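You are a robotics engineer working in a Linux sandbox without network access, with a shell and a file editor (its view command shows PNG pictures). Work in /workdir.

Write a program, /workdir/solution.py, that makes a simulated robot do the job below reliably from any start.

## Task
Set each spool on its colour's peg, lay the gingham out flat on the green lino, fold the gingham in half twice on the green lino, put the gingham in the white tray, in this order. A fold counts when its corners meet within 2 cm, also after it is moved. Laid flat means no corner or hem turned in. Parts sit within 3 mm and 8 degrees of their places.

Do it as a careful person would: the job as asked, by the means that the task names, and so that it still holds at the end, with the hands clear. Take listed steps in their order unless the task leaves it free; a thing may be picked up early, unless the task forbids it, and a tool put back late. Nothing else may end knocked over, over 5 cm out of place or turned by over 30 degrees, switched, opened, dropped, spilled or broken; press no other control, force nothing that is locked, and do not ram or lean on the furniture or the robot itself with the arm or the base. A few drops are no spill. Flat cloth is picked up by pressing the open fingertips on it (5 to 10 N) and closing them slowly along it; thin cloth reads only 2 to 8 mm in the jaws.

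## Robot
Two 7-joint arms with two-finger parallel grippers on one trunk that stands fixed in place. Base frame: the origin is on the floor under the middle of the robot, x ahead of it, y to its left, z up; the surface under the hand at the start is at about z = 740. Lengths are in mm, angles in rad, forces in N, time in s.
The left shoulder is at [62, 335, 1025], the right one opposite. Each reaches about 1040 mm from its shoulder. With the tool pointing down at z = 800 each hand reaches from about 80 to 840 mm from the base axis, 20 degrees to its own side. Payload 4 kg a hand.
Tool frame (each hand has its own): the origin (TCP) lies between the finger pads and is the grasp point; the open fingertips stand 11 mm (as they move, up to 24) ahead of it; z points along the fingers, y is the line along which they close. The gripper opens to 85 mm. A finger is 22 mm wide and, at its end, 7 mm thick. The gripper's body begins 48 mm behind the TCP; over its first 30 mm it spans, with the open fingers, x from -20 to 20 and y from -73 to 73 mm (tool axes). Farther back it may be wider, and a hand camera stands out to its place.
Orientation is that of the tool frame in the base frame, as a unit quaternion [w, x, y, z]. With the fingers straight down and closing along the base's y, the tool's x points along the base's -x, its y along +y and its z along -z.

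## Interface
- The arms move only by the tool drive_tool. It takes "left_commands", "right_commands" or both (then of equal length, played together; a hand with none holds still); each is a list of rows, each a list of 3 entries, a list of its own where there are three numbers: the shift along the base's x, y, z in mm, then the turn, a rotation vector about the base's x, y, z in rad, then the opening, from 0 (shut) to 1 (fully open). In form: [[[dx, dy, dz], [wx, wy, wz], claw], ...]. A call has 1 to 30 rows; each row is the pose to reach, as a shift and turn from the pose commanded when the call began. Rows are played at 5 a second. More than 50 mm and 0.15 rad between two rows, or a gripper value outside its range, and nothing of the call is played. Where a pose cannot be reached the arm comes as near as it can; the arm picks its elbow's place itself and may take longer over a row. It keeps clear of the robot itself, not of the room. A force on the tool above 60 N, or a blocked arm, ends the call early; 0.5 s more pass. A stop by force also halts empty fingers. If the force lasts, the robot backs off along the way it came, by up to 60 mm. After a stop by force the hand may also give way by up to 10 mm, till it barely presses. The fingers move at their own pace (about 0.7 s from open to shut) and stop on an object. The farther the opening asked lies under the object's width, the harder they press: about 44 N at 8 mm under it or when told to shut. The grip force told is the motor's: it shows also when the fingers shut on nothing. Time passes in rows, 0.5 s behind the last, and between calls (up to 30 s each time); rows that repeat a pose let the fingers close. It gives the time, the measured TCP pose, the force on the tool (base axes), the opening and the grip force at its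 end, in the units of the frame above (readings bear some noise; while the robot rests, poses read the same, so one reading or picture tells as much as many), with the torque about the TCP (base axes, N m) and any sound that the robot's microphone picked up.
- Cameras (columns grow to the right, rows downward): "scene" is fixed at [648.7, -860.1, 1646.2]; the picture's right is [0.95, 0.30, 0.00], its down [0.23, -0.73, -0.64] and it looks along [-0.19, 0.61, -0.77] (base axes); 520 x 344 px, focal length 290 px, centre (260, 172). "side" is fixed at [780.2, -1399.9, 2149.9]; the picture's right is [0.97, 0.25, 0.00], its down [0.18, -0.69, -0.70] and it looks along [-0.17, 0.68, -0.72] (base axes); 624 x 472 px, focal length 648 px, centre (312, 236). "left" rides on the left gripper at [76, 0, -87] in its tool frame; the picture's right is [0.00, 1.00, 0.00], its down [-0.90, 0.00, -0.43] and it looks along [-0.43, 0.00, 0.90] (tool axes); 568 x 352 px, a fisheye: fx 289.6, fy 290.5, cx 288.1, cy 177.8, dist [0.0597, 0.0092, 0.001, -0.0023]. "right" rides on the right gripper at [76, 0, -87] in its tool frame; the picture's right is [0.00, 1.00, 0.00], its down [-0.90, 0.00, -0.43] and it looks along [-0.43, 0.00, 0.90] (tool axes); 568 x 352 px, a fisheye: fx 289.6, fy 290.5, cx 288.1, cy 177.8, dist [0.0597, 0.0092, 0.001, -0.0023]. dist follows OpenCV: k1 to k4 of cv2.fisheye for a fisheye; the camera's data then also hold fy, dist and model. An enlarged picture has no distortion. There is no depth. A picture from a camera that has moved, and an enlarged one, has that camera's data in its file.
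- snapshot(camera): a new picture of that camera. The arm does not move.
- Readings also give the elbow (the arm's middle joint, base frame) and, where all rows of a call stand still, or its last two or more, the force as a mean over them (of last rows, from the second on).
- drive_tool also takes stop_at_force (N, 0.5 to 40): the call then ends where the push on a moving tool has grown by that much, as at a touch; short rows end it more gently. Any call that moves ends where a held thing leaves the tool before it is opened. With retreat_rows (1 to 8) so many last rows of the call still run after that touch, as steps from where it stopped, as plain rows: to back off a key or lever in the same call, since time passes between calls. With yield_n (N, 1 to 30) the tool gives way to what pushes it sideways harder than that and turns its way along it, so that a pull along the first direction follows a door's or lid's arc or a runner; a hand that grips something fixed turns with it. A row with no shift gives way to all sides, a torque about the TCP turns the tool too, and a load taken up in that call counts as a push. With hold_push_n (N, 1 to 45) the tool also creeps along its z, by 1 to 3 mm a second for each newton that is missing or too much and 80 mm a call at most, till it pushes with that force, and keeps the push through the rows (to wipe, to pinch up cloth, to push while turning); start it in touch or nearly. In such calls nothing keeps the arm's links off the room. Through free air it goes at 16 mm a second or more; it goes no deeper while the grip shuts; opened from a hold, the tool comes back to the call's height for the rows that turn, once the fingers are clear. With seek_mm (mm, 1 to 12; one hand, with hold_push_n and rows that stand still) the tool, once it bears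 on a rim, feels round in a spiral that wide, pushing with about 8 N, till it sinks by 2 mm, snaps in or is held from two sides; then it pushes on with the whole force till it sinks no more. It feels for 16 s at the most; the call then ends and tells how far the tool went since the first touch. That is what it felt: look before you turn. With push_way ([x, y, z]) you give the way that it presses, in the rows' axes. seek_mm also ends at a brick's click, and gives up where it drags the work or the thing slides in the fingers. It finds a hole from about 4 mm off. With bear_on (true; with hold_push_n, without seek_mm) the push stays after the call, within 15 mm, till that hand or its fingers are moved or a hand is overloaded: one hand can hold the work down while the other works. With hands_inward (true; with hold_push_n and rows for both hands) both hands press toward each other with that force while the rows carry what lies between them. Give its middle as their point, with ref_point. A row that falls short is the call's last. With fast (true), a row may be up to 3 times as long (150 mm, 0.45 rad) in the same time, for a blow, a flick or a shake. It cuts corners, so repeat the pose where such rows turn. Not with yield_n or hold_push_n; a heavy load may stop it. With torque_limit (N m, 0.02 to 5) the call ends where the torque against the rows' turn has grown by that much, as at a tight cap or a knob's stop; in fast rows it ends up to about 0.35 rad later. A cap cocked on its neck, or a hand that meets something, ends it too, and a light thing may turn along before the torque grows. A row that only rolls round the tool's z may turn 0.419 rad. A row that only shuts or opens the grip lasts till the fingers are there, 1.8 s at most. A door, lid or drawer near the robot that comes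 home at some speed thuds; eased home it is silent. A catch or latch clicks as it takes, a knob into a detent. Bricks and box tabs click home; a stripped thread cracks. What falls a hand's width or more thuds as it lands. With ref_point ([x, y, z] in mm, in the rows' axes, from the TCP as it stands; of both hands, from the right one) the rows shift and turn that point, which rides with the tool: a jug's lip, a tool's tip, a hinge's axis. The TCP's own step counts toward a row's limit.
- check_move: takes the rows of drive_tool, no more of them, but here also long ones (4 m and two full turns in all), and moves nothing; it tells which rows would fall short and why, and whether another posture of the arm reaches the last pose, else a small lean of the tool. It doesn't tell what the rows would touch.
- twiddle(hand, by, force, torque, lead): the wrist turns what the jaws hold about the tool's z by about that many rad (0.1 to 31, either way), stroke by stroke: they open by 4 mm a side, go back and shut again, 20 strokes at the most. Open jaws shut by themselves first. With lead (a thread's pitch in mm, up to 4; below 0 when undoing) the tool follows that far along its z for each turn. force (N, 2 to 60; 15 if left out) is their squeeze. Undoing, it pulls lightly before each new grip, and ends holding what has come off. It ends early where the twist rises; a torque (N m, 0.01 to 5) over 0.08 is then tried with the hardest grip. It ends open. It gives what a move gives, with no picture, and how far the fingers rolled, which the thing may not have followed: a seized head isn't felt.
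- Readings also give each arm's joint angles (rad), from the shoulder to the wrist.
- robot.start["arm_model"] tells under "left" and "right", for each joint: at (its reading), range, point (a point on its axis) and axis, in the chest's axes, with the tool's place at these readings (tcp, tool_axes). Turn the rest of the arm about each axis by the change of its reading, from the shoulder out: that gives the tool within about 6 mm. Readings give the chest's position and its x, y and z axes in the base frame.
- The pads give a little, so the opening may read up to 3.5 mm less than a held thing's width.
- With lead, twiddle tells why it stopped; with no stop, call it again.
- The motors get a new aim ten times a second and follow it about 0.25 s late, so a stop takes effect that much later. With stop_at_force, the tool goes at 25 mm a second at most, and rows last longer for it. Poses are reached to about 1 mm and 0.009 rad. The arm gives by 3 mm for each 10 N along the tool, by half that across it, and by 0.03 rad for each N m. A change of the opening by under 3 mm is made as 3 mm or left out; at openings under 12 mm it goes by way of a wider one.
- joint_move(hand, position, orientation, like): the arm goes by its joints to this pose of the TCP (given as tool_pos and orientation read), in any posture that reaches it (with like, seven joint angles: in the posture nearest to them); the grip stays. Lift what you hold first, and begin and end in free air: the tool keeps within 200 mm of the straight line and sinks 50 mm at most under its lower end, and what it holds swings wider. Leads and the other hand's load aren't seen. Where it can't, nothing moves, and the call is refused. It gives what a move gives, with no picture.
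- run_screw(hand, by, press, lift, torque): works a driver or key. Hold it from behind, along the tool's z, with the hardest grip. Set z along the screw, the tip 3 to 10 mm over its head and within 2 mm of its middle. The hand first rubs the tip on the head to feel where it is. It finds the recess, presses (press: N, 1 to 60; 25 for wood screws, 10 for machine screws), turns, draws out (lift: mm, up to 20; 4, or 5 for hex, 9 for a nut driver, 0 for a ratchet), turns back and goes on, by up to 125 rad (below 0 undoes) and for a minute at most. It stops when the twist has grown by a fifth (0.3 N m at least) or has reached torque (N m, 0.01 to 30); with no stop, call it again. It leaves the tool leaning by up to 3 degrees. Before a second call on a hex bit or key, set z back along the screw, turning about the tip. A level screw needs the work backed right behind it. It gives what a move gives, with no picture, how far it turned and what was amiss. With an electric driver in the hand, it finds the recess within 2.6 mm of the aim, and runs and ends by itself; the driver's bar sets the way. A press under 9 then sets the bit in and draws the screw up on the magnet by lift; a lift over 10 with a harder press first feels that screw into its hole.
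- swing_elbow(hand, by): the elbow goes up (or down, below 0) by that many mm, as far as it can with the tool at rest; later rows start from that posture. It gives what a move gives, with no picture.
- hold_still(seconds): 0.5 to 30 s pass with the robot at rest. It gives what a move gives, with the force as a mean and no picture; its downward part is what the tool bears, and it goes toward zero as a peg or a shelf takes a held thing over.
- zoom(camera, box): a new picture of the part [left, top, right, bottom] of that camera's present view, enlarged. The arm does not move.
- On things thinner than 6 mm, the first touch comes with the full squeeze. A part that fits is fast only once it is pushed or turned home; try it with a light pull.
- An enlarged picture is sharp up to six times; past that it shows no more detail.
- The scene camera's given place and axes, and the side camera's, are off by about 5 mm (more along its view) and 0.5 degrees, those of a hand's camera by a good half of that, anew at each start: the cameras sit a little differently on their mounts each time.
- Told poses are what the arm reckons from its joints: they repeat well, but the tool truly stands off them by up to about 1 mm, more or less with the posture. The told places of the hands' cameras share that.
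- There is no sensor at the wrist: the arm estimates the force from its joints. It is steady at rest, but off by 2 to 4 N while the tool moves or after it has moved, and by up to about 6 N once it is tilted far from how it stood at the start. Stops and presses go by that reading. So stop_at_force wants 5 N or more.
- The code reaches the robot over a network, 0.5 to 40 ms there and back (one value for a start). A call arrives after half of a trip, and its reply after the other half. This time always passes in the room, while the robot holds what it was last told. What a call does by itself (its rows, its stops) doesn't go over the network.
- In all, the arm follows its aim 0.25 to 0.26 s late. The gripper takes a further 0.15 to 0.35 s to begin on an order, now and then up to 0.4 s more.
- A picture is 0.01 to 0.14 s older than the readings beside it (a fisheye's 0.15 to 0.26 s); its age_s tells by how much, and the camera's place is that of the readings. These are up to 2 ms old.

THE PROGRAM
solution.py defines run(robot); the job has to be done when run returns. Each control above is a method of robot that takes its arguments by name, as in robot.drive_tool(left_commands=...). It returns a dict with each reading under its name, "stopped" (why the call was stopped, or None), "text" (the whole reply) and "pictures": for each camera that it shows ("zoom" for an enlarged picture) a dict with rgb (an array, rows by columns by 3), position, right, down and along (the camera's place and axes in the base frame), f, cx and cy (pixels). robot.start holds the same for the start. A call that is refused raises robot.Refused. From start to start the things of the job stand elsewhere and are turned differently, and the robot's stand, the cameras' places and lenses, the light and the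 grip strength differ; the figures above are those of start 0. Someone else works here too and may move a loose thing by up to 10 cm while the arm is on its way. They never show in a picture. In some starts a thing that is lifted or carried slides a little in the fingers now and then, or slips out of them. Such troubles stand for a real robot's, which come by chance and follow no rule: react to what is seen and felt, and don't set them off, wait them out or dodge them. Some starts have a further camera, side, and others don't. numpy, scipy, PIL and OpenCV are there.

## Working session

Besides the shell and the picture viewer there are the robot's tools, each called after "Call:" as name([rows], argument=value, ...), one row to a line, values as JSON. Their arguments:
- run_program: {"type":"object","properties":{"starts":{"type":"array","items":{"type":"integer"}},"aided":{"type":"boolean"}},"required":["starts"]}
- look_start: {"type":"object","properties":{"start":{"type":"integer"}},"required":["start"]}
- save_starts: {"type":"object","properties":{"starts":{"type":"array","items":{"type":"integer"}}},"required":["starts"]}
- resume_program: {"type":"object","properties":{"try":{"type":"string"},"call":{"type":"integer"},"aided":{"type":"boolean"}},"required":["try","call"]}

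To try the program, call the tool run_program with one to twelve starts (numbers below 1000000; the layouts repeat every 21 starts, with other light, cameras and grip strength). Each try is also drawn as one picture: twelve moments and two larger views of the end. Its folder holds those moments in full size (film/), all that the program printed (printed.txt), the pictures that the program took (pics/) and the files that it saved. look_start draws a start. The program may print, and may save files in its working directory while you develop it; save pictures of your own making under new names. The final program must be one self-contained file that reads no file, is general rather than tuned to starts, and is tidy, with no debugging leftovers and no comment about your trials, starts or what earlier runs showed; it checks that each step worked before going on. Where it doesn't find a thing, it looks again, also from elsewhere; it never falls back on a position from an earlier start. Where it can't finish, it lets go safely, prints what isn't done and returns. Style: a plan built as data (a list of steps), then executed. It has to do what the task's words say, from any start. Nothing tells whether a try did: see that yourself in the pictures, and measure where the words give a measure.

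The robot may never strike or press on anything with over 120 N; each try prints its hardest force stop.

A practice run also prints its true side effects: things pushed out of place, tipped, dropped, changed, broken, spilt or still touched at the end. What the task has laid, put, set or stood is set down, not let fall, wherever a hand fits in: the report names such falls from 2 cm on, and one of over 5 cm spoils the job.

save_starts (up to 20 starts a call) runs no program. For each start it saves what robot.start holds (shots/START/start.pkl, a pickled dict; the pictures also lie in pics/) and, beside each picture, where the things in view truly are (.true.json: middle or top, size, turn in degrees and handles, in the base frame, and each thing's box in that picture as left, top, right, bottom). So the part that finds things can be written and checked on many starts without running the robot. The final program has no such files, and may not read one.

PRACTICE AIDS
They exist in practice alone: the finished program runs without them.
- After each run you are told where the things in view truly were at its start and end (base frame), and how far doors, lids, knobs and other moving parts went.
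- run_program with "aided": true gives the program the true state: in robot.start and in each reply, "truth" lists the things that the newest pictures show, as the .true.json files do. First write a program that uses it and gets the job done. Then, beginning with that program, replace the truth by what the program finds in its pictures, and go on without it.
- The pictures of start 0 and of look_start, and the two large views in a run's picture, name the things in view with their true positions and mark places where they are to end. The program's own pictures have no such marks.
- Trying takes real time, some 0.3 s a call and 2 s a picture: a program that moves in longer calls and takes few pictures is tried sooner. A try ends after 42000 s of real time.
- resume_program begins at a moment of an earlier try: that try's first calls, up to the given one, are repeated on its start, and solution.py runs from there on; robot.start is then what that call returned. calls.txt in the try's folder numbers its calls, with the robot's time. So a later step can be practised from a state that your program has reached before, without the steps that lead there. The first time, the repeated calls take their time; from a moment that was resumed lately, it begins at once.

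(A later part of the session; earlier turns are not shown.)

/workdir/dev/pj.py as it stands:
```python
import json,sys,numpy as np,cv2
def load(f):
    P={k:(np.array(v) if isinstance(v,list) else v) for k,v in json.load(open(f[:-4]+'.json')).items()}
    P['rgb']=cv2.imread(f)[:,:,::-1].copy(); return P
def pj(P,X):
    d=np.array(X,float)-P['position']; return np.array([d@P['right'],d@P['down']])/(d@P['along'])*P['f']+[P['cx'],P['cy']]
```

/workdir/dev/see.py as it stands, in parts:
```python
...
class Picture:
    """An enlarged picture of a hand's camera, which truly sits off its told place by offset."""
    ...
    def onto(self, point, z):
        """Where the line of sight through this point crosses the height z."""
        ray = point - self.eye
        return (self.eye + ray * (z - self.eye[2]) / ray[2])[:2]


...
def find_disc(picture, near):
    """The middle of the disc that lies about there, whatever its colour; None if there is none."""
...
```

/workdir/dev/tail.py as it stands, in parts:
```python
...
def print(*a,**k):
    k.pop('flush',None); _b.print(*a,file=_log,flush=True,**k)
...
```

```bash
cd /workdir && cat dev/see.py
```

```text
# ---------------------------------------------------------------- pictures

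TABLE = 740.0
CAMERA_TILT = 0.445
CAMERA_AXES = np.array([[0, 1, 0], [-0.9025, 0, -0.4306], [-0.4306, 0, 0.9025]])
ABOVE_FINGERS, WIDE, FINGERTIPS = (168, 0, 408, 240), (112, 0, 464, 352), (144, 64, 432, 352)


def lookup(image, pixels):
    """The image's values at these (column, row) places."""
    pixels = np.asarray(pixels, np.float32)
    grid = pixels.reshape(-1, pixels.shape[-2], 2)
    values = cv2.remap(image, grid, None, cv2.INTER_LINEAR, borderMode=cv2.BORDER_REPLICATE)
    return values.reshape(pixels.shape[:-1] + image.shape[2:])


def blur(image, sigma):
    return cv2.GaussianBlur(image.astype(np.float32), (0, 0), sigma)


def circle(count):
    angles = np.arange(count) * 2 * np.pi / count
    return np.stack([np.cos(angles), np.sin(angles)], -1)


def lattice(*ranges):
    return np.stack(np.meshgrid(*ranges, indexing="ij"), -1).reshape(-1, len(ranges))


class Picture:
    """An enlarged picture of a hand's camera, which truly sits off its told place by offset."""

    def __init__(self, shot, offset=(0, 0, 0)):
        self.rgb = np.asarray(shot["rgb"], np.float32)
        self.axes = np.array([shot["right"], shot["down"], shot["along"]])
        self.eye = np.array(shot["position"]) + np.array(offset) @ self.axes
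        self.f, self.centre = shot["f"], np.array([shot["cx"], shot["cy"]])

    def sample(self, points):
        """The colours at these points, and whether each shows in the picture clear of the fingers."""
        seen_from = (points - self.eye) @ self.axes.T
        slopes = seen_from[..., :2] / np.maximum(seen_from[..., 2:], 1)
        pixels = slopes * self.f + self.centre
        inside = np.all((pixels > 1) & (pixels < len(self.rgb) - 2), -1)
        clear = (slopes[..., 1] < 0.11) | ((abs(slopes[..., 0]) < 0.27) & (slopes[..., 1] < 0.55))
        return lookup(self.rgb, pixels), inside & clear

    def onto(self, point, z):
        """Where the line of sight through this point crosses the height z."""
        ray = point - self.eye
        return (self.eye + ray * (z - self.eye[2]) / ray[2])[:2]


def camera_offset(picture):
    """How far a hand's camera sits off its told place (its own axes), from the outline of the open pads."""
    half, tip, face = 11.3, 9.7, 42.6
    edge = [((x, face, tip), (0, 0, 1)) for x in np.linspace(-7, 7, 8)]
    edge += [((-half, face, z), (-1, 0, 0)) for z in np.linspace(tip - 24, tip - 4, 8)]
    edge += [((half, face + y, tip), (0.3, 0, 0.3)) for y in np.linspace(0.5, 2.5, 6)]
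    points, outward = np.concatenate([edge, np.array(edge) * [1, -1, 1]]).transpose(1, 0, 2)
    light = np.log(blur(picture.rgb[..., 1], 1.5) + 10)

    def light_at(places, offsets):
        seen = ((places - CAMERA_AT) @ CAMERA_AXES.T)[None] - offsets[:, None]
        return lookup(light, seen[..., :2] / seen[..., 2:] * picture.f + picture.centre)

    best = np.zeros(3)
    for span, count, step in ((9, 29, 2.5), (1.5, 13, 1.2), (0.5, 11, 1.0)):
        offsets = best + lattice(*[np.linspace(-span, span, count)] * 3)
        contrast = light_at(points + step * outward, offsets) - light_at(points - step * outward, offsets)
        best = offsets[np.clip(contrast, -0.2, 0.6).mean(1).argmax()]
    return best


class Map:
    """Pictures laid onto a level plane; each place shows the picture that was taken nearest to it."""

    def __init__(self, pictures, z, middle, half, grain=1.0):
        self.z, self.grain, self.origin = z, grain, np.array(middle[:2], float) - half
        xs, ys = (self.origin[i] + np.arange(0, 2 * np.broadcast_to(half, 2)[i], grain) for i in (0, 1))
        self.xy = np.stack(np.meshgrid(xs, ys), -1)
        points = np.dstack([self.xy, np.full(self.xy.shape[:2], z)])
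        self.rgb, best = np.zeros(points.shape, np.float32), np.full(points.shape[:2], np.inf)
        for picture in pictures:
            rgb, seen = picture.sample(points)
            far = np.linalg.norm(points - picture.eye, axis=-1)
            better = seen & (far < best)
            self.rgb[better], best[better] = rgb[better], far[better]
        self.seen = np.isfinite(best)
        self.rgb = blur(self.rgb, 0.7) + 1
        self.hue, self.saturation, self.light = cv2.split(cv2.cvtColor(self.rgb, cv2.COLOR_RGB2HSV))
        greenish = self.seen & self.hued(75, 190, 0.08) & (self.saturation < 0.55) & (self.light > 40)
        self.lino_rgb = np.median(self.rgb[greenish], 0) if greenish.mean() > 0.01 else np.array([110, 145, 120])
        tint = np.log(self.rgb / self.lino_rgb)
        self.warmth, self.shade = tint[..., 0] - tint[..., 1], np.exp(tint[..., 1])
        self.lino = self.seen & self.hued(65, 195, 0.05) & (self.warmth < 0.11) & (self.shade > 0.3)

    def hued(self, low, high, saturation):
        return ((self.hue - low) % 360 < (high - low) % 360) & (self.saturation > saturation)

    def colour(self, name):
        """Where the map shows this colour of thread or disc."""
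        return self.seen & {
            "red": self.hued(335, 14, 0.35),
            "green": self.hued(95, 165, 0.3) & (self.warmth < -0.17),
            "blue": self.hued(200, 250, 0.35),
            "yellow": self.hued(39, 72, 0.4),
            "black": (self.saturation < 0.25) & (self.shade < 0.72) & (self.warmth > 0.08),
        }[name]

    def at(self, image, xy):
        xy = np.asarray(xy, float)
        return lookup(image.astype(np.float32), (np.atleast_2d(xy) - self.origin) / self.grain).reshape(
            xy.shape[:-1] + image.shape[2:])

    def distance(self, mask):
        """How far each place is from the mask."""
        return np.minimum(cv2.distanceTransform((~mask).astype(np.uint8), cv2.DIST_L2, 5), 1e4) * self.grain

    def grown(self, mask, by):
        return self.distance(mask) <= by if by > 0 else self.distance(~mask) > -by

    def box(self, middle, way, half_length, half_width):
        offset = self.xy - middle
        return (abs(offset @ way) <= half_length) & (abs(offset @ across(way)) <= half_width)

    def spot(self, middle, radius):
        return np.linalg.norm(self.xy - middle, axis=-1) <= radius

    def outlines(self, mask):
        """The outline of each patch in the mask, the largest first."""
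        found, _ = cv2.findContours(mask.astype(np.uint8), cv2.RETR_EXTERNAL, cv2.CHAIN_APPROX_NONE)
        return [self.origin + c[:, 0] * self.grain for c in sorted(found, key=cv2.contourArea, reverse=True)]

    def filled(self, outline):
        mask = np.zeros(self.seen.shape, np.uint8)
        cv2.fillPoly(mask, [np.round((outline - self.origin) / self.grain).astype(np.int32)], 1)
        return mask > 0

    def gingham(self):
        """Where the map shows cloth with orange and pale checks."""
        warm = self.seen & (self.warmth > 0.11) & (self.shade > 0.35)
        orange = warm & self.hued(8, 36, 0.2) & (self.saturation > blur(self.saturation, 9 / self.grain) + 0.12)
        pale = warm & (self.shade > 0.9) & (self.saturation < blur(self.saturation, 9 / self.grain) - 0.08)
        checked = np.minimum(blur(orange, 12 / self.grain), blur(pale, 12 / self.grain)) > 0.07
        core = self.grown(self.grown(checked & warm, -14), 14)
        return warm & self.grown(core, 14)


def area(outline):
    return cv2.contourArea(outline.astype(np.float32))


def hull(outline):
    return cv2.convexHull(outline.astype(np.float32))[:, 0].astype(float)


def centroid(outline):
    moments = cv2.moments(outline.astype(np.float32))
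    return np.array([moments["m10"], moments["m01"]]) / max(moments["m00"], 1e-6)


# ---------------------------------------------------------------- finding pegs and spools

COLOURS = ("red", "green", "blue", "yellow", "black")
THREAD_TINTS = {"red": (0.85, -0.2), "green": (-0.42, -0.5), "blue": (-0.28, 0.42), "yellow": (0.27, -0.95),
                "black": (0.03, -0.12)}
SPOOL_RADIUS, SPOOL_LENGTH, THREAD_RADIUS, THREAD_LENGTH = 15.0, 42.0, 13.0, 35.0
BOARD_TOP, STAND_TOP, PEG_TOP, PEG_PITCH, DISC_RADIUS = TABLE + 8, TABLE + 26, TABLE + 56, 60.0, 21.3


def find_disc(picture, near):
    """The middle of the disc that lies about there, whatever its colour; None if there is none."""
    view = Map([picture], STAND_TOP, near, 45, 0.5)
    lab = cv2.cvtColor(view.rgb / 256, cv2.COLOR_RGB2Lab) * np.float32([0.4, 1, 1])
    best = np.array(near, float)
    for span, step, gap in ((12, 1.0, 1.8), (1.2, 0.2, 0.8)):
        middles = best + lattice(*[np.arange(-span, span + 0.1, step)] * 2)
        inner, outer = (view.at(lab, middles[:, None] + (DISC_RADIUS + r) * circle(48)) for r in (-gap, gap))
        edge = np.linalg.norm(inner - outer, axis=-1)
        index = np.minimum(edge, 12 if step == 1 else 40).mean(1).argmax()
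        best = middles[index]
    return best if np.median(edge[index]) > 4 else None


def find_pegs(view):
    """Each colour's peg, from the row of discs under them; None if the row doesn't show."""
    discs = []
    for name in COLOURS[:-1]:
        for outline in view.outlines(view.grown(view.colour(name), 1.5))[:6]:
            middle, radius = cv2.minEnclosingCircle(outline.astype(np.float32))
            if abs(radius - DISC_RADIUS - 1) < 4.5 and area(hull(outline)) > 0.72 * np.pi * radius ** 2:
                discs.append((name, np.array(middle)))
    for (_, a), (_, b) in itertools.combinations(discs, 2):
        if abs(norm(b - a) - PEG_PITCH) > 6:
            continue
        slots = {name: (p - a) @ unit(b - a) / PEG_PITCH for name, p in discs
                 if abs((p - a) @ across(unit(b - a))) < 12 and norm(p - a) < 4.3 * PEG_PITCH}
        if len(slots) < 4 or any(abs(s - round(s)) > 0.2 for s in slots.values()):
            continue
        pegs = {name: p for name, p in discs if slots.get(name) == (p - a) @ unit(b - a) / PEG_PITCH}
        taken = [round(slots[name]) for name in pegs]
        pitch, first = np.polyfit(taken, list(pegs.values()), 1)
        free = [first + k * pitch for k in range(max(taken) - 4, min(taken) + 5) if k not in taken]
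        dark = [view.at(view.colour("black"), p + 18 * circle(24)).mean() for p in free]
        if free and max(dark) > 0.3:
            return {**pegs, "black": free[int(np.argmax(dark))]}


class Spool:
    """A standing spool's top, or a lying spool's middle and axis."""

    def __init__(self, xy, axis=None):
        self.xy, self.axis = np.array(xy, float), axis

    def footprint(self, view, margin=0.0):
        if self.axis is None:
            return view.spot(self.xy, SPOOL_RADIUS + margin)
        return view.box(self.xy, self.axis, SPOOL_LENGTH / 2 + margin, SPOOL_RADIUS + margin)


def find_holes(view):
    """Dark holes with bright wood all round them."""
    light = blur(view.rgb[..., 0], 1.0 / view.grain)
    ring = [view.xy + 9 * way for way in circle(12)]
    dimmest = np.min([view.at(light, xy) for xy in ring], 0)
    wooden = np.all([view.at(view.seen & (view.warmth > 0.08), xy) > 0.5 for xy in ring], 0)
    holes = []
    for outline in view.outlines(wooden & (light < 0.62 * dimmest) & (dimmest > 0.75 * view.lino_rgb[0])):
        middle = outline.mean(0)
        depth = np.clip(0.75 * view.at(dimmest, middle) - light, 0, None) * view.spot(middle, 6.5)
        spread = np.linalg.eigvalsh(np.cov(view.xy[depth > 0].T)) if (depth > 0).sum() > 8 else [0, 1]
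        if 18 < (depth > 0).sum() * view.grain ** 2 < 95 and spread[0] > 0.4 * spread[1]:
            holes.append((view.xy * depth[..., None]).sum((0, 1)) / depth.sum())
    return holes


def find_lying(view):
    """Spools on their sides: a block of thread between two wooden flanges."""
    along, wide = THREAD_LENGTH / 2, THREAD_RADIUS
    body = lattice(np.linspace(2 - along, along - 2, 7), np.linspace(2 - wide, wide - 2, 5))
    flanges = lattice([-along - 2, along + 2], np.linspace(-wide + 2, wide - 2, 7))
    sides = lattice(np.linspace(4 - along, along - 4, 7), [-wide - 2.5, wide + 2.5])
    trials = lattice(np.arange(-5, 5.1), np.arange(-5, 5.1), np.radians(np.arange(0, 180, 3)))
    cos, sin = np.cos(trials[:, 2:]), np.sin(trials[:, 2:])
    spools = []
    for name in COLOURS:
        thread = view.colour(name)
        wood = (view.warmth > 0.13) & (view.shade > 0.6) & ~thread & view.seen
        thread_blur, wood_blur = blur(thread, 1 / view.grain), blur(wood, 1 / view.grain)
        for outline in view.outlines(view.grown(view.grown(thread, -3), 3)):
            if not 400 < area(outline) < 1350:
                continue

            def shares(image, points):
                turned = np.stack([cos * points[:, 0] - sin * points[:, 1], sin * points[:, 0] + cos * points[:, 1]], -1)
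                return view.at(image, centroid(outline) + trials[:, None, :2] + turned)

            inside = shares(thread_blur, body).mean(1)
            ends = shares(wood_blur, flanges).reshape(len(trials), 2, -1).mean(2)
            beside = shares(thread_blur + 0.3 * wood_blur, sides).mean(1)
            best = (2 * inside + ends.mean(1) - beside).argmax()
            if inside[best] > 0.6 and ends[best].min() > 0.45:
                spools.append(Spool(centroid(outline) + trials[best, :2], toward(trials[best, 2])))
    return spools


def thread_colour(picture, foot):
    """The colour of the thread on a spool that stands with its foot there."""
    facing = heading(picture.eye - foot)
    points = [foot + at(THREAD_RADIUS * toward(facing + turn), rise)
              for turn, rise in lattice(np.linspace(-0.5, 0.5, 7), np.linspace(9, 27, 9))]
    red, green, blue = np.log(np.median(picture.sample(np.array(points))[0], 0) + 1)
    print("thread", round(red - green, 2), round(blue - green, 2))
    return min(THREAD_TINTS, key=lambda name: norm(np.array([red - green, blue - green]) - THREAD_TINTS[name]))
```

```bash
cd /workdir && cat dev/bench.py dev/spools.py
```

```text
# ---------------------------------------------------------------- the hands at the table

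LOOK_LEAN = 0.245
CLEAR_Z = TABLE + 125


class Trouble(Exception):
    """A move or a grip did not go as it should."""


def hand_shape(pose):
    """Balls (x, y, z, radius) that fill the hand."""
    half, tip = pose.width / 2, tip_ahead(pose.width)
    finger = [(x, half + 4.5, tip - back, 4.5) for x in (-7, 0, 7) for back in (4.5, 12)]
    finger += [(x, half + 8, tip - back, 8) for x in (-4, 4) for back in (22, 34)]
    finger += [(0, half + 16, -28, 16), (0, 25 + half / 2, -55, 22)]
    body = [(0, 0, -70, 25), (0, 0, -105, 45), (0, 0, -150, 48), (0, 0, -200, 48), (0, 0, -260, 50),
            (76, 0, -98, 28), (50, 0, -125, 28), (-45, 0, -135, 26)]
    balls = np.concatenate([finger, np.array(finger) * [1, -1, 1, 1], body])
    return np.column_stack([pose.p + balls[:, :3] @ pose.axes.T, balls[:, 3]])


def clearance(view, levels, pose):
    """The hand's least distance from the things in levels, which maps a height to the distance from those that high."""
    balls, least = hand_shape(pose), 1e3
    for height, distance in levels.items():
        over = np.maximum(balls[:, 2] - height, 0)
        low = over < balls[:, 3]
        if low.any():
            least = min(least, (view.at(distance, balls[low, :2]) - np.sqrt(balls[low, 3] ** 2 - over[low] ** 2)).min())
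    return least


def eye_pose(hand, xy, height, yaw=None, width=FULL_OPENING):
    """The pose in which the hand's camera looks down on this place from that height over the table."""
    yaw = mid_yaw(hand, xy) if yaw is None else easy_yaw(hand, xy, yaw)
    pose = Pose((0, 0, 0), yaw, -LOOK_LEAN * toward(yaw), width)
    pose = pose.but(p=at(xy, TABLE + height) - pose.axes @ CAMERA_AT)
    wrist = pose.p - HAND_LENGTH * pose.axes[:, 2] - SHOULDER[hand]
    return pose.shifted(unit(wrist) * (np.clip(norm(wrist), 285, 690) - norm(wrist)))


class Bench:
    """The robot's hands and cameras, and what they have seen of the table."""

    def __init__(self, robot):
        self.robot, self.arms = robot, Arms(robot)
        self.offsets = {hand: np.zeros(3) for hand in HANDS}
        self.overview, self.table = [], None

    def move(self, paths, **options):
        if not self.arms.move(paths, **options):
            raise Trouble(self.arms.last["stopped"] or "a pose is out of reach")

    def go(self, hand, *poses, **options):
        self.move({hand: poses}, **options)

    def travel(self, hand, goal, height=CLEAR_Z):
        """Goes to the goal by a way that stays over what is on the table."""
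        now = self.arms.pose(hand)
        rise, fall = (pose.but(p=at(pose.p, max(pose.p[2], height))) for pose in (now, goal))
        steps = [rise] if now.p[2] < height - 5 else []
        steps += [within_reach(hand, rise.blend(fall, t)) for t in (0.25, 0.5, 0.75)] + [fall]
        if goal.p[2] < height:
            steps += [fall.blend(goal, t) for t in (0.4, 0.7, 0.88, 1)]
        self.go(hand, *steps)

    def picture(self, hand, box=ABOVE_FINGERS):
        self.arms.rest()
        return Picture(self.robot.zoom(camera=hand, box=list(box))["pictures"]["zoom"], self.offsets[hand])

    def look(self, hand, xy, height, yaw=None, box=ABOVE_FINGERS):
        self.travel(hand, eye_pose(hand, xy, height, yaw))
        return self.picture(hand, box)

    def park(self, hand):
        """Takes the hand out of the other one's way."""
        side = np.sign(SHOULDER[hand][1])
        place = np.array([400.0, side * 520, TABLE + 330])
        self.travel(hand, Pose(place, mid_yaw(hand, place)))

    def survey(self):
        """Looks the table over, finds the lino and measures where the hands' cameras sit."""
        self.move({hand: [self.arms.pose(hand).but(p=at(self.arms.pose(hand).p, TABLE + 370))] for hand in HANDS})
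        shots = []
        for places in (((530, 330), (530, -230)), ((530, 50), (530, -510))):
            self.move({hand: [eye_pose(hand, xy, 500, np.pi / 2 + np.pi * (hand == "right"))]
                       for hand, xy in zip(HANDS, places)})
            shots += [(hand, self.picture(hand, WIDE)) for hand in HANDS]
        self.map_table([picture for _, picture in shots])
        middle = self.free_place(self.table, self.table.xy.mean((0, 1)), 0.2)
        for hand in HANDS:
            self.park(other(hand))
            aim = middle + [60, 0]
            self.travel(hand, Pose(at(aim, TABLE + 130), easy_yaw(hand, aim, np.pi, 2 * np.pi)))
            self.offsets[hand] = camera_offset(self.picture(hand, FINGERTIPS))
        for hand, picture in shots:
            picture.eye = picture.eye + self.offsets[hand] @ picture.axes
        self.map_table(self.overview)
        self.park("right")

    def map_table(self, pictures):
        self.overview, self.table = pictures, Map(pictures, TABLE, (540, -85), np.array([400, 640]), 2.0)
        view = self.table
        patches = view.outlines(view.grown(view.grown(view.lino, -8), 8))
        if not patches or area(patches[0]) < 300 ** 2:
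            raise Trouble("the green lino is not in sight")
        self.lino = view.filled(hull(patches[0]))

    def on_lino(self, xy, margin=0.0):
        return self.table.at(self.table.grown(self.lino, margin), xy) > 0.5

    def free_place(self, view, near, pull, allowed=True, ignored=False):
        """The place on the lino that is farthest from all things, drawn toward near."""
        bare = view.grown(view.grown(view.lino | ignored, 3), -3) & self.on_lino(view.xy)
        merit = np.where(allowed, view.distance(~bare) - pull * np.linalg.norm(view.xy - near, axis=-1), -1e4)
        return view.xy[np.unravel_index(merit.argmax(), merit.shape)]


def within_reach(hand, pose):
    """The pose, raised if that takes the wrist far enough from the shoulder."""
    wrist = pose.p - HAND_LENGTH * pose.axes[:, 2] - SHOULDER[hand]
    return pose.shifted(UP * max(np.sqrt(max(275 ** 2 - wrist[:2] @ wrist[:2], 0)) - wrist[2], 0) * (norm(wrist) < 275))


# ---------------------------------------------------------------- the spools

TURNING_LEAN = 0.52


class Grasp:
    """A pose that takes a spool, the spool's middle then, and what can be done with that hold."""

    def __init__(self, hand, middle, yaw, lean, ahead, width, use, liking=0.0, axis_turn=0.0):
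        self.lean, self.width, self.use, self.liking, self.axis_turn = lean, width, use, liking, axis_turn
        pose = Pose(middle, easy_yaw(hand, middle, yaw, 2 * np.pi), lean * toward(yaw), width)
        self.pose = pose.shifted(-pose.axes @ ahead)
        self.in_hand = np.array(ahead, float)

    def holding(self, middle, yaw, lean=None):
        """The pose that brings the held spool's middle there."""
        pose = Pose(middle, yaw, (self.lean if lean is None else lean) * toward(yaw), 0)
        return pose.shifted(-pose.axes @ self.in_hand)


class Spools:
    """Sets the spools on their pegs with the hand that is nearer to the stand."""

    def __init__(self, bench):
        self.bench, self.arms, self.done = bench, bench.arms, set()
        self.hand, self.pegs, self.board = "left", None, None

    def find_stand(self):
        """Finds the pegs and notes which of them bear a spool."""
        bench = self.bench
        rough = find_pegs(Map(bench.overview, STAND_TOP, (540, -85), np.array([400, 640]), 2.0))
        places = [(x, y) for y in (300, 100, -100) for x in (440, 640)]
        for xy in ([np.mean(list(rough.values()), 0)] if rough else []) + places:
            picture = bench.look(self.hand, xy, 380, np.pi / 2, WIDE)
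            view = Map([picture] + bench.overview, STAND_TOP, xy, 300, 1.5)
            pegs = find_pegs(Map([picture], STAND_TOP, xy, 300, 1.5))
            if pegs:
                row = np.array(sorted(pegs.values(), key=lambda p: p[0]))
                self.pegs, self.stand, self.way = pegs, row.mean(0), unit(row[-1] - row[0])
                holes = find_holes(Map([picture], STAND_TOP + SPOOL_LENGTH, self.stand, 160))
                self.done = {name for name, peg in pegs.items() if any(norm(hole - peg) < 7 for hole in holes)}
                if self.board is None:
                    side = min((1, -1), key=lambda s: view.at(view.lino, row + s * 75 * across(self.way)).mean())
                    self.board = self.stand + side * 40 * across(self.way)
                return
        raise Trouble("the pegs are not in sight")

    def off_board(self, xy):
        """The shortest way from the board to this place."""
        axes = np.array([self.way, across(self.way)])
        local = axes @ (xy - self.board)
        return (local - np.clip(local, [-155, -80], [155, 80])) @ axes

    def spools_in(self, picture, xy, half):
        tops, sides = (Map([picture], TABLE + z, xy, half) for z in (48, 19))
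        lying = find_lying(sides)
        standing = [Spool(p) for p in find_holes(tops)
                    if all(norm(picture.onto(at(p, tops.z), sides.z) - s.xy) > 25 for s in lying)]
        barred = sides.box(self.stand, self.way, 152, 38) | sides.grown(sides.gingham(), -18)
        return [s for s in standing + lying if sides.at(barred, s.xy) < 0.5 and self.bench.on_lino(s.xy, 20)]

    def search(self):
        """Yields the loose spools, near the board first and then all over the lino."""
        front = unit(self.board - self.stand)
        places = [self.board + x * self.way + 45 * front for x in (-110, 110)]
        wider = [p for p in self.board + lattice(np.arange(-300, 601, 200), np.arange(-650, 201, 200))
                 if self.bench.on_lino(p, 40) and norm(p - SHOULDER[self.hand][:2]) < 780]
        for xy in places + sorted(wider, key=lambda p: norm(p - self.board)):
            found = self.spools_in(self.bench.look(self.hand, xy, 380), xy, 220)
            yield from sorted(found, key=lambda s: (s.axis is not None, norm(s.xy - xy)))

    def look_closely(self, xy):
        """The spool that is now nearest to this place, seen from straight above, and the room around it."""
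        for _ in range(3):
            picture = self.bench.look(self.hand, xy, 270)
            found = self.spools_in(picture, xy, 130)
            if not found:
                break
            spool = min(found, key=lambda s: norm(s.xy - xy))
            if norm(spool.xy - xy) > 25:
                xy = spool.xy
                continue
            view = Map([picture] + self.bench.overview, TABLE + 15, xy, 200)
            board = view.box(self.board, self.way, 155, 80)
            cloth = view.gingham()
            things = view.grown(view.grown(~view.lino & ~view.grown(board, 8) & ~view.grown(cloth, 5), -2), 2)
            things = (things | view.grown(cloth, -20)) & ~spool.footprint(view, 8) & self.bench.on_lino(view.xy, -12)
            others = [s.footprint(view) for s in found if s is not spool]
            row = view.box(self.stand, self.way, 135, 15)
            levels = {BOARD_TOP + 1: board, STAND_TOP + 1: view.box(self.stand, self.way, 148, 28),
                      BOARD_TOP + SPOOL_LENGTH + 2: np.any(others + [things], 0), STAND_TOP + SPOOL_LENGTH + 2: row}
            return spool, view, {height: view.distance(mask) for height, mask in levels.items()}
        raise Trouble("a spool is no longer where it was seen")

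    def grasps(self, spool):
        """The ways to take this spool."""
        off = self.off_board(spool.xy)
        floor = BOARD_TOP if norm(off) < 7 else TABLE
        if spool.axis is None:
            may_lean = 7 <= norm(off) < 40
            middle = at(spool.xy - may_lean * 5 * unit(off), floor + SPOOL_LENGTH / 2)
            for yaw, lean in lattice(np.arange(24) * np.pi / 12, (0.25, 0.42)):
                ahead = np.array([6 * np.sin(lean), 0, 8 + 6 * np.cos(lean)])
                liking = -8 * lean - may_lean * 12 * abs(unit(off) @ across(toward(yaw)))
                yield Grasp(self.hand, middle, yaw, lean, ahead, 44 + 4 * may_lean, "move" if may_lean else "peg", liking)
            return
        middle = at(spool.xy, floor + SPOOL_RADIUS)
        for yaw in heading(spool.axis) + np.array([0, np.pi]):
            yield Grasp(self.hand, middle, yaw, TURNING_LEAN, (0, 0, 15.5), 42, "stand", 6)
            for lean in (0, 0.25, -0.25):
                yield Grasp(self.hand, middle, yaw, lean, (0, 0, 13), 42, "lay", -4 * abs(lean), np.pi / 2)
                yield Grasp(self.hand, middle, yaw + np.pi / 2, lean, (0, 0, 24), 54, "lay", -2 - 4 * abs(lean))

    def choose(self, spool, view, levels):
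        """The best grasp and the room it has."""
        options = []
        for grasp in self.grasps(spool):
            twist = abs(grasp.pose.yaw - mid_yaw(self.hand, spool.xy))
            if twist < 2.5 and in_reach(self.hand, grasp.pose):
                room = clearance(view, levels, grasp.pose)
                options.append((2 * min(room, 7) + 0.05 * min(room, 30) + grasp.liking - 0.5 * twist, room, grasp))
        if not options:
            raise Trouble("a spool is out of reach")
        return max(options, key=lambda option: option[0])[:0:-1]

    def take(self, grasp):
        bench, hand = self.bench, self.hand
        back = -grasp.pose.axes[:, 2] if grasp.use == "stand" else UP
        bench.travel(hand, grasp.pose.shifted(42 * back))
        if not self.arms.go(hand, grasp.pose, stop_at_force=9) and norm(self.arms.pose(hand).p - grasp.pose.p) > 4:
            raise Trouble("the fingers met something")
        self.arms.grip({hand: 0})
        if not grasp.width - 23 < self.arms.opening(hand) < grasp.width - 5:
            self.arms.grip({hand: grasp.width})
            raise Trouble("the fingers missed the spool")

    def carry(self, goal):
        self.bench.travel(self.hand, goal, STAND_TOP + SPOOL_LENGTH + 48)
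        if self.arms.opening(self.hand) < 20:
            raise Trouble("the spool slipped out")

    def let_go(self, grasp, back=UP):
        self.arms.grip({self.hand: grasp.width + 4})
        self.bench.go(self.hand, self.arms.pose(self.hand).shifted(50 * back), step=25)

    def find_room(self, spool):
        """A place on the lino that is free just now and where the hand can lie low."""
        bench = self.bench

        def best(view):
            reach = np.linalg.norm(view.xy - SHOULDER[self.hand][:2], axis=-1)
            return bench.free_place(view, spool.xy, 0.5, (reach > 540) & (reach < 610), spool.footprint(view, 20))

        place = best(bench.table)
        return best(Map([bench.look(self.hand, place, 380, box=WIDE)] + bench.overview, TABLE, place, 220, 2.0))

    def set_down(self, grasp, place):
        """Sets the held spool down, upright if the hold allows it."""
        bench, hand = self.bench, self.hand
        floor = BOARD_TOP if norm(self.off_board(place)) < 7 else TABLE
        middle = at(place, floor + (SPOOL_RADIUS if grasp.use == "lay" else SPOOL_LENGTH / 2))
        yaw = mid_yaw(hand, place)
        if grasp.use == "stand":
            pose = grasp.holding(middle, yaw, TURNING_LEAN - np.pi / 2)
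            self.carry(grasp.holding(middle + 90 * UP, yaw, 0))
            bench.go(hand, pose.shifted(70 * UP), pose.shifted(40 * UP), pose.shifted(16 * UP))
        else:
            pose = grasp.holding(middle, grasp.pose.yaw if grasp.use == "peg" else yaw + grasp.axis_turn)
            self.carry(pose.shifted(18 * UP))
        self.arms.go(hand, pose.shifted(-10 * UP), stop_at_force=6)
        self.let_go(grasp, unit(UP - pose.axes[:, 2]))

    def set_on_peg(self, grasp):
        """Names the held spool's colour and sets it on that peg; False if it is still in the hand."""
        bench, hand = self.bench, self.hand
        now = self.arms.pose(hand)
        bench.go(hand, within_reach(hand, now.but(p=at(now.p, CLEAR_Z))))
        picture, now = bench.picture(hand, FINGERTIPS), self.arms.pose(hand)
        colour = thread_colour(picture, now.p + now.axes @ grasp.in_hand - UP * SPOOL_LENGTH / 2)
        if colour in self.done:
            return False
        yaw = easy_yaw(hand, self.pegs[colour], heading(self.way))
        self.carry(within_reach(hand, grasp.holding(at(self.pegs[colour], PEG_TOP + 52), yaw)))
        peg = find_disc(bench.picture(hand, FINGERTIPS), self.pegs[colour])
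        print("peg", colour, peg, self.pegs[colour])
        if peg is None:
            return False
        seated = grasp.holding(at(peg, STAND_TOP + SPOOL_LENGTH / 2), yaw)
        bench.go(hand, seated.shifted(UP * (PEG_TOP - STAND_TOP + 12)), step=20)
        self.arms.go(hand, seated.shifted(-8 * UP), stop_at_force=7)
        if self.arms.pose(hand).p[2] > seated.p[2] + 16:
            self.arms.go(hand, *[self.arms.pose(hand)] * 3, hold_push_n=8, seek_mm=5, push_way=[0, 0, -1])
            print("sought")
        print("seated", self.arms.pose(hand).p - seated.p)
        if self.arms.pose(hand).p[2] > seated.p[2] + 16:
            return False
        self.let_go(grasp)
        self.done.add(colour)
        return True

    def handle(self, xy, fussy):
        """Works on the spool at this place till it is on its peg; False if it has too little room as yet."""
        place = None
        for _ in range(5):
            spool, view, levels = self.look_closely(xy)
            grasp, room = self.choose(spool, view, levels)
            note(self, spool, grasp, room)
            if room < 2 and fussy:
                return False
            if grasp.use != "peg" and place is None:
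                place, xy = self.find_room(spool), spool.xy
                continue
            self.take(grasp)
            if grasp.use != "peg":
                self.set_down(grasp, place)
                xy = place
            elif self.set_on_peg(grasp):
                return True
            else:
                self.set_down(grasp, spool.xy)
                self.find_stand()
                break
        raise Trouble("a spool would not go on its peg")

    def recover(self):
        """Sets down what the hand may still hold and lifts it clear."""
        hand = self.hand
        if self.arms.asked[hand] == 0 and self.arms.opening(hand) > 20:
            self.arms.go(hand, self.arms.pose(hand).shifted(-150 * UP), stop_at_force=6)
            self.arms.grip({hand: self.arms.opening(hand) + 16})
        self.arms.go(hand, within_reach(hand, self.arms.pose(hand).shifted(70 * UP)))

    def set_all(self):
        self.find_stand()
        for _ in range(len(COLOURS) + 7):
            try:
                put_off = []
                for spool in itertools.islice(self.search(), len(COLOURS) - len(self.done)):
                    if self.handle(spool.xy, True):
                        break
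                    put_off.append(spool)
                else:
                    if not put_off:
                        raise Trouble("no loose spool is in sight")
                    self.handle(put_off[0].xy, False)
            except Trouble as trouble:
                print(f"spools: {trouble}; looking again")
                self.recover()
            if len(self.done) == len(COLOURS):
                self.find_stand()
            if len(self.done) == len(COLOURS):
                return
        raise Trouble("not on their pegs: " + ", ".join(c for c in COLOURS if c not in self.done))
```

```bash
cd /workdir && cat dev/log.py dev/e12.py dev/tail.py dev/dbg.py dev/t2.py; ls runs | tail -20; cat runs/017_start0/log.txt | tail -60
```

```text
import time, pickle
np.set_printoptions(precision=1,suppress=True,linewidth=170)
TRUTH={}; LIMIT=[1e9]
class Spy:
    def __init__(self,robot): self.r=robot; self.start=robot.start; self.Refused=robot.Refused; self.n=0; self.keep(robot.start)
    def keep(self,r):
        for t in r.get('truth') or []: TRUTH[t['name']]=t
        if 'clock' in r: TRUTH['clock']=r['clock']
        return r
    def __getattr__(self,k):
        f=getattr(self.r,k)
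        def g(**kw):
            if TRUTH.get('clock',0)>LIMIT[0]: raise SystemExit
            self.n+=1; TRUTH['call']=self.n; return self.keep(f(**kw))
        return g
def stamp(): return f"[{TRUTH.get('call',0)} t{TRUTH.get('clock',0):.0f}]"
def note(S,spool,grasp,room):
    T=[(norm(np.array(t['centre'][:2])-spool.xy),n,t) for n,t in TRUTH.items() if 'spool' in n]
    tr=''
    if T: _,n,t=min(T); tr=f"{n[:5]} T{t['tilt']} z{t['centre'][2]} err{spool.xy-t['centre'][:2]}"
    print(stamp(),'spool',spool.xy,None if spool.axis is None else round(np.degrees(heading(spool.axis))),tr,grasp.use,'yaw',round(grasp.pose.yaw,2),'lean',grasp.lean,'w',grasp.width,'room',round(room,1))
_move=Arms.move
def _m(self,paths,**kw):
    ok=_move(self,paths,**kw)
    if not ok and not ('stop_at_force' in kw and self.last['stopped'] and 'as much as' in self.last['stopped']):
        print(stamp(),'  NOT OK',{h:(np.round(p[-1].p),round(p[-1].yaw,2),np.round(p[-1].lean,2),np.round(self.pose(h).p),round(self.pose(h).yaw,2),self.last[h+'_joint angles']) for h,p in paths.items()},str(self.last['stopped'])[:160],[l[:200] for l in self.last['text'].split('\n') if not l.startswith(('left_','right_','chest','clock')) and 'joints allow' not in l][:2])
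    return ok
Arms.move=_m
def run(robot):
    LIMIT[0]=400
    t=time.time(); B=Bench(Spy(robot)); B.survey(); print(stamp(),B.offsets)
    cv2.imwrite('table.png',B.table.rgb[::-1,:,::-1].astype(np.uint8))
    S=Spools(B); S.set_all(); print(stamp(),'DONE',time.time()-t,TRUTH['thread stand']['centre'])
    B.park('left')

import builtins as _b, traceback as _tb
_log=open('log.txt','w')
def print(*a,**k):
    k.pop('flush',None); _b.print(*a,file=_log,flush=True,**k)
_run=run
def run(robot):
    try: _run(robot)
    except SystemExit: print('ABORT')
    except Exception: print(_tb.format_exc()); _b.print('EXC')

import pickle, time
def truth(r, name):
    for t in r.get('truth') or []:
        if t['name'] == name: return t
def corners(A):
    return np.array(truth(A.last,'gingham')['own_corners'])
def st(A, tag=''):
    r=A.last; g=truth(r,'gingham'); i=lambda v:np.round(v).astype(int).tolist()
    print(tag, 't',r['clock'], *[f"{h[0]}{i(r[h+'_tool_pos'])} w{r[h+'_gripper_width']} F{i(r[h+'_force'])} q7={r[h+'_joint angles'][6]:.1f}" for h in HANDS], 'STOP '+str(r['stopped']) if r['stopped'] else '', (i(g['own_corners']), g['lies_open']) if g else None, flush=True)
_move=Arms.move
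def _m(self,paths,**kw):
    ok=_move(self,paths,**kw)
    if not ok: print('  NOT OK',{h:(np.round(p[-1].p),round(p[-1].yaw,2),np.round(p[-1].lean,2),np.round(self.pose(h).p),round(self.pose(h).yaw,2),self.last[h+'_joint angles']) for h,p in paths.items()},self.last['stopped'],[l for l in self.last['text'].split('\n') if not l.startswith(('left_','right_','chest','clock')) and 'joints allow' not in l],flush=True)
    if not ok and 'stop_at_force' not in kw and STRICT: raise SystemExit
    return ok
STRICT=True
Arms.move=_m
def zoom(A,cam,box=(84,0,484,352)):
    return A.robot.zoom(camera=cam,box=list(box))['pictures']['zoom']
TABLE=740.0
def pinch(A, spots, width=40.0, push=7, rows=1, pics=True):
    """spots: hand -> (xy, closing direction angle)"""
    P={}
    for h,(xy,a) in spots.items():
        P[h]=reachable(h,Pose(at(xy,TABLE+tip_ahead(width)+6), easy_yaw(h,xy,a-np.pi/2), width=width))
    A.move({h:[reachable(h,p.shifted([0,0,70])),p] for h,p in P.items()}); st(A,' over')
    A.move({h:[p.shifted([0,0,-4])]*2 for h,p in P.items()},hold_push_n=push); st(A,' press')
    if pics:
        for h in P: zoom(A,h)
    A.move({h:[A.pose(h).but(width=width*(1-(i+1)/rows)) for i in range(rows)] for h in P},hold_push_n=push); st(A,' shut')
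    A.move({h:[A.pose(h).shifted([0,0,30])] for h in P}); st(A,' lifted')
    if pics:
        for h in P: zoom(A,h)
def view(A,h,xy,z=1050):
    yaw=easy_yaw(h,xy,np.pi,2*np.pi)
    p=Pose(at(xy,z),yaw,0.2*toward(yaw+np.pi)); p.p+=at(toward(yaw)*60,0)
    A.go(h,reachable(h,p)); return zoom(A,h)
def pair(A,c,z,d,u,yaws):
    return {h:[reachable(h,Pose(at(c+u*d/2*s,z),yaws[h],width=0))] for h,s in (('left',1),('right',-1))}
def stretch(A,c,z,u,yaws,most):
    for k in range(4):
        f0=(A.force('right')-A.force('left'))[:2]@u/2
        A.move(pair(A,c,z,most,u,yaws),stop_at_force=7); 
        d=norm(A.pose('left').p-A.pose('right').p); f=(A.force('right')-A.force('left'))[:2]@u/2
        print(' stretch',round(d),round(f0,1),round(f,1),A.last['clock'])
        if f>2.5 or not A.last['stopped']: break
    return d
def wipe(A,strokes,push=5,step=12):
    """strokes: hand -> (from xy, to xy)"""
    P={h:reachable(h,Pose(at(b,TABLE+24+5),easy_yaw(h,b,heading(b-a)-np.pi/2),width=0)).but(p=at(a,TABLE+24+5)) for h,(a,b) in strokes.items()}
    A.move({h:[reachable(h,p.shifted([0,0,70])),p] for h,p in P.items()})
    A.move({h:[p.shifted([0,0,-3])]*2 for h,p in P.items()},hold_push_n=push); st(A,' press')
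    A.move({h:[A.pose(h).shifted(at(b-a,0))] for h,(a,b) in strokes.items()},hold_push_n=push,step=step); st(A,' wiped')
    A.move({h:[reachable(h,A.pose(h).shifted([0,0,70]))] for h in P})
def spy(A,cam,X,half=70):
    q=A.pose(cam); R=q.axes; d=R.T@(np.array(X,float)-q.p)-CAMERA_AT
    c=np.array([d[1], d@[-0.9025,0,-0.4306], d@[-0.4306,0,0.9025]])
    th=np.arctan2(norm(c[:2]),c[2]); uv=unit(c[:2])*th*(1+0.06*th*th)*290+[288,178]
    h=half/norm(d)*290
    return zoom(A,cam,(max(0,uv[0]-h),max(0,uv[1]-h),min(568,uv[0]+h),min(352,uv[1]+h)))
def by_tip(tip,yaw,lean=(0,0),width=0):
    q=Pose(tip,yaw,lean,width); return q.shifted(-24*q.axes[:,2])
import sys,glob; sys.path.insert(0,'dev')
exec(open('dev/motion.py').read()+open('dev/see.py').read())
from pj import load
np.set_printoptions(precision=1,suppress=True,linewidth=150)
for f,n in (('059',(442.5,294.6)),('112',(322,294)),('085',(502,294))):
    print(f,find_disc(Picture(load(f'runs/017_start0/pics/{f}_zoom.png'),[2.2,.1,.5]),np.array(n)),find_disc(Picture(load(f'runs/017_start0/pics/{f}_zoom.png'),[2.2,.1,.5]),np.array(n)+[25,5]))
004_start0
005_start0
006_start0
007_start0
008_start0
009_start0
010_start0
011_start0
012_start0
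013_start0
014_start0
016_start11
016_start16
016_start17
016_start2
016_start20
016_start4
017_start0
017_start16
017_start19
in hand red [array([-1.8, -0.1])] 28.1
peg red None [322.1 294.3]
spools: a spool would not go on its peg; looking again
[559 t826] spool [695.4 268.5] None yello T0 z787.0 err[192.4 -36.5] peg yaw 3.67 lean 0.25 w 44 room -12.6
[562 t828] spool [716. 289.] None yello T0 z787.0 err[213. -16.] peg yaw 2.09 lean 0.25 w 44 room -12.6
[574 t843] spool [464.7 -35.9] None red l T180 z761.0 err[-0.3  0.1] peg yaw 2.36 lean 0.25 w 44 room 86.0
thread [94. 37. 28.] 8 0.7
in hand red [array([-1.3, -0.4])] 28.1
peg red None [322.1 294.3]
[590 t866] spool [466.  -37.4] None red l T180 z761.0 err[0.  0.6] peg yaw 2.36 lean 0.25 w 44 room 84.3
thread [92. 37. 29.] 8 0.69
in hand red [array([-1.2, -0.1])] 28.1
peg red None [322.1 294.3]
[606 t889] spool [465.4 -35.9] None red l T180 z761.0 err[0.4 0.1] peg yaw 2.36 lean 0.25 w 44 room 85.3
thread [88. 35. 27.] 8 0.7
in hand red [array([ 0.4, -0.1])] 28.1
peg red None [322.1 294.3]
[622 t911] spool [466.1 -36.7] None red l T180 z761.0 err[0.1 0.3] peg yaw 2.36 lean 0.25 w 44 room 84.3
thread [100.  40.  30.] 8 0.7
in hand red [array([-1.1,  0.1])] 28.1
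peg red None [322.1 294.3]
[638 t933] spool [465.3 -36.9] None red l T180 z761.0 err[0.3 0.1] peg yaw 2.36 lean 0.25 w 44 room 85.1
thread [88. 35. 27.] 8 0.7
in hand red [array([-0.4, -0.3])] 28.1
peg red None [322.1 294.3]
spools: a spool would not go on its peg; looking again
[661 t964] spool [695.3 268.5] None yello T0 z787.0 err[192.3 -36.5] peg yaw 3.67 lean 0.25 w 44 room -12.6
[664 t968] spool [716.2 289. ] None yello T0 z787.0 err[213.2 -16. ] peg yaw 2.09 lean 0.25 w 44 room -12.6
[676 t981] spool [465.5 -35.9] None red l T180 z761.0 err[0.5 0.1] peg yaw 2.36 lean 0.25 w 44 room 84.7
thread [85. 32. 25.] 8 0.71
in hand red [array([-0.2, -0.3])] 28.1
peg red None [322.1 294.3]
[692 t1004] spool [465.7 -36.6] None red l T180 z761.0 err[-0.3  0.4] peg yaw 2.36 lean 0.25 w 44 room 83.8
thread [98. 40. 31.] 8 0.68
in hand red [array([-0. , -0.1])] 28.1
peg red None [322.1 294.3]
[708 t1028] spool [466.2 -37.4] None red l T180 z761.0 err[0.2 0.6] peg yaw 2.36 lean 0.25 w 44 room 83.1
thread [91. 36. 28.] 8 0.7
in hand red [array([-2. , -0.4])] 28.1
peg red None [322.1 294.3]
[724 t1051] spool [466.  -37.2] None red l T180 z761.0 err[ 0.  -0.2] peg yaw 2.36 lean 0.25 w 44 room 84.3
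thread [85. 33. 25.] 8 0.7
in hand red [array([-0.7, -0.4])] 28.1
peg red None [322.1 294.3]
[740 t1073] spool [467.  -36.2] None red l T180 z761.0 err[-0.  -0.2] peg yaw 2.36 lean 0.25 w 44 room 83.7
thread [89. 35. 26.] 8 0.7
in hand red [array([ 0.9, -0.3])] 28.1
peg red None [322.1 294.3]
spools: a spool would not go on its peg; looking again
Traceback (most recent call last):
  File "solution.py", line 853, in run
    try: _run(robot)
         ~~~~^^^^^^^
  File "solution.py", line 844, in run
    S=Spools(B); S.set_all(); print(stamp(),'DONE',time.time()-t,TRUTH['thread stand']['centre'])
                 ~~~~~~~~~^^
  File "solution.py", line 812, in set_all
    raise Trouble("not on their pegs: " + ", ".join(c for c in COLOURS if c not in self.done))
<run_path>.Trouble: not on their pegs: red, green, blue, black
```

View /workdir/runs/017_start0/pics/112_zoom.png

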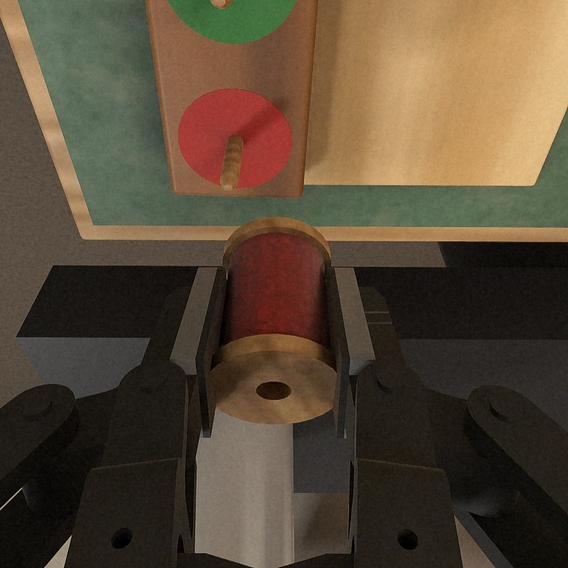

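```bash
cd /workdir && cat > /tmp/t.py <<'E'
import sys,glob; sys.path.insert(0,'dev')
exec(open('dev/motion.py').read()+open('dev/see.py').read())
from pj import load
np.set_printoptions(precision=1,suppress=True,linewidth=150)
P=Picture(load('runs/017_start0/pics/112_zoom.png'),[2.2,.1,.5])
ray=np.array([(234-P.centre[0])/P.f,(136-P.centre[1])/P.f,1])@P.axes
print(P.onto(P.eye+ray*100,766),P.eye)
for n in ((322,294),(315,305),(310,310)): print(find_disc(P,np.array(n)))
E
python3 /tmp/t.py
```

```text
[325.2 311.3] [418.3 292.8 926.6]
None
[323.  310.8]
[323.  310.8]
```

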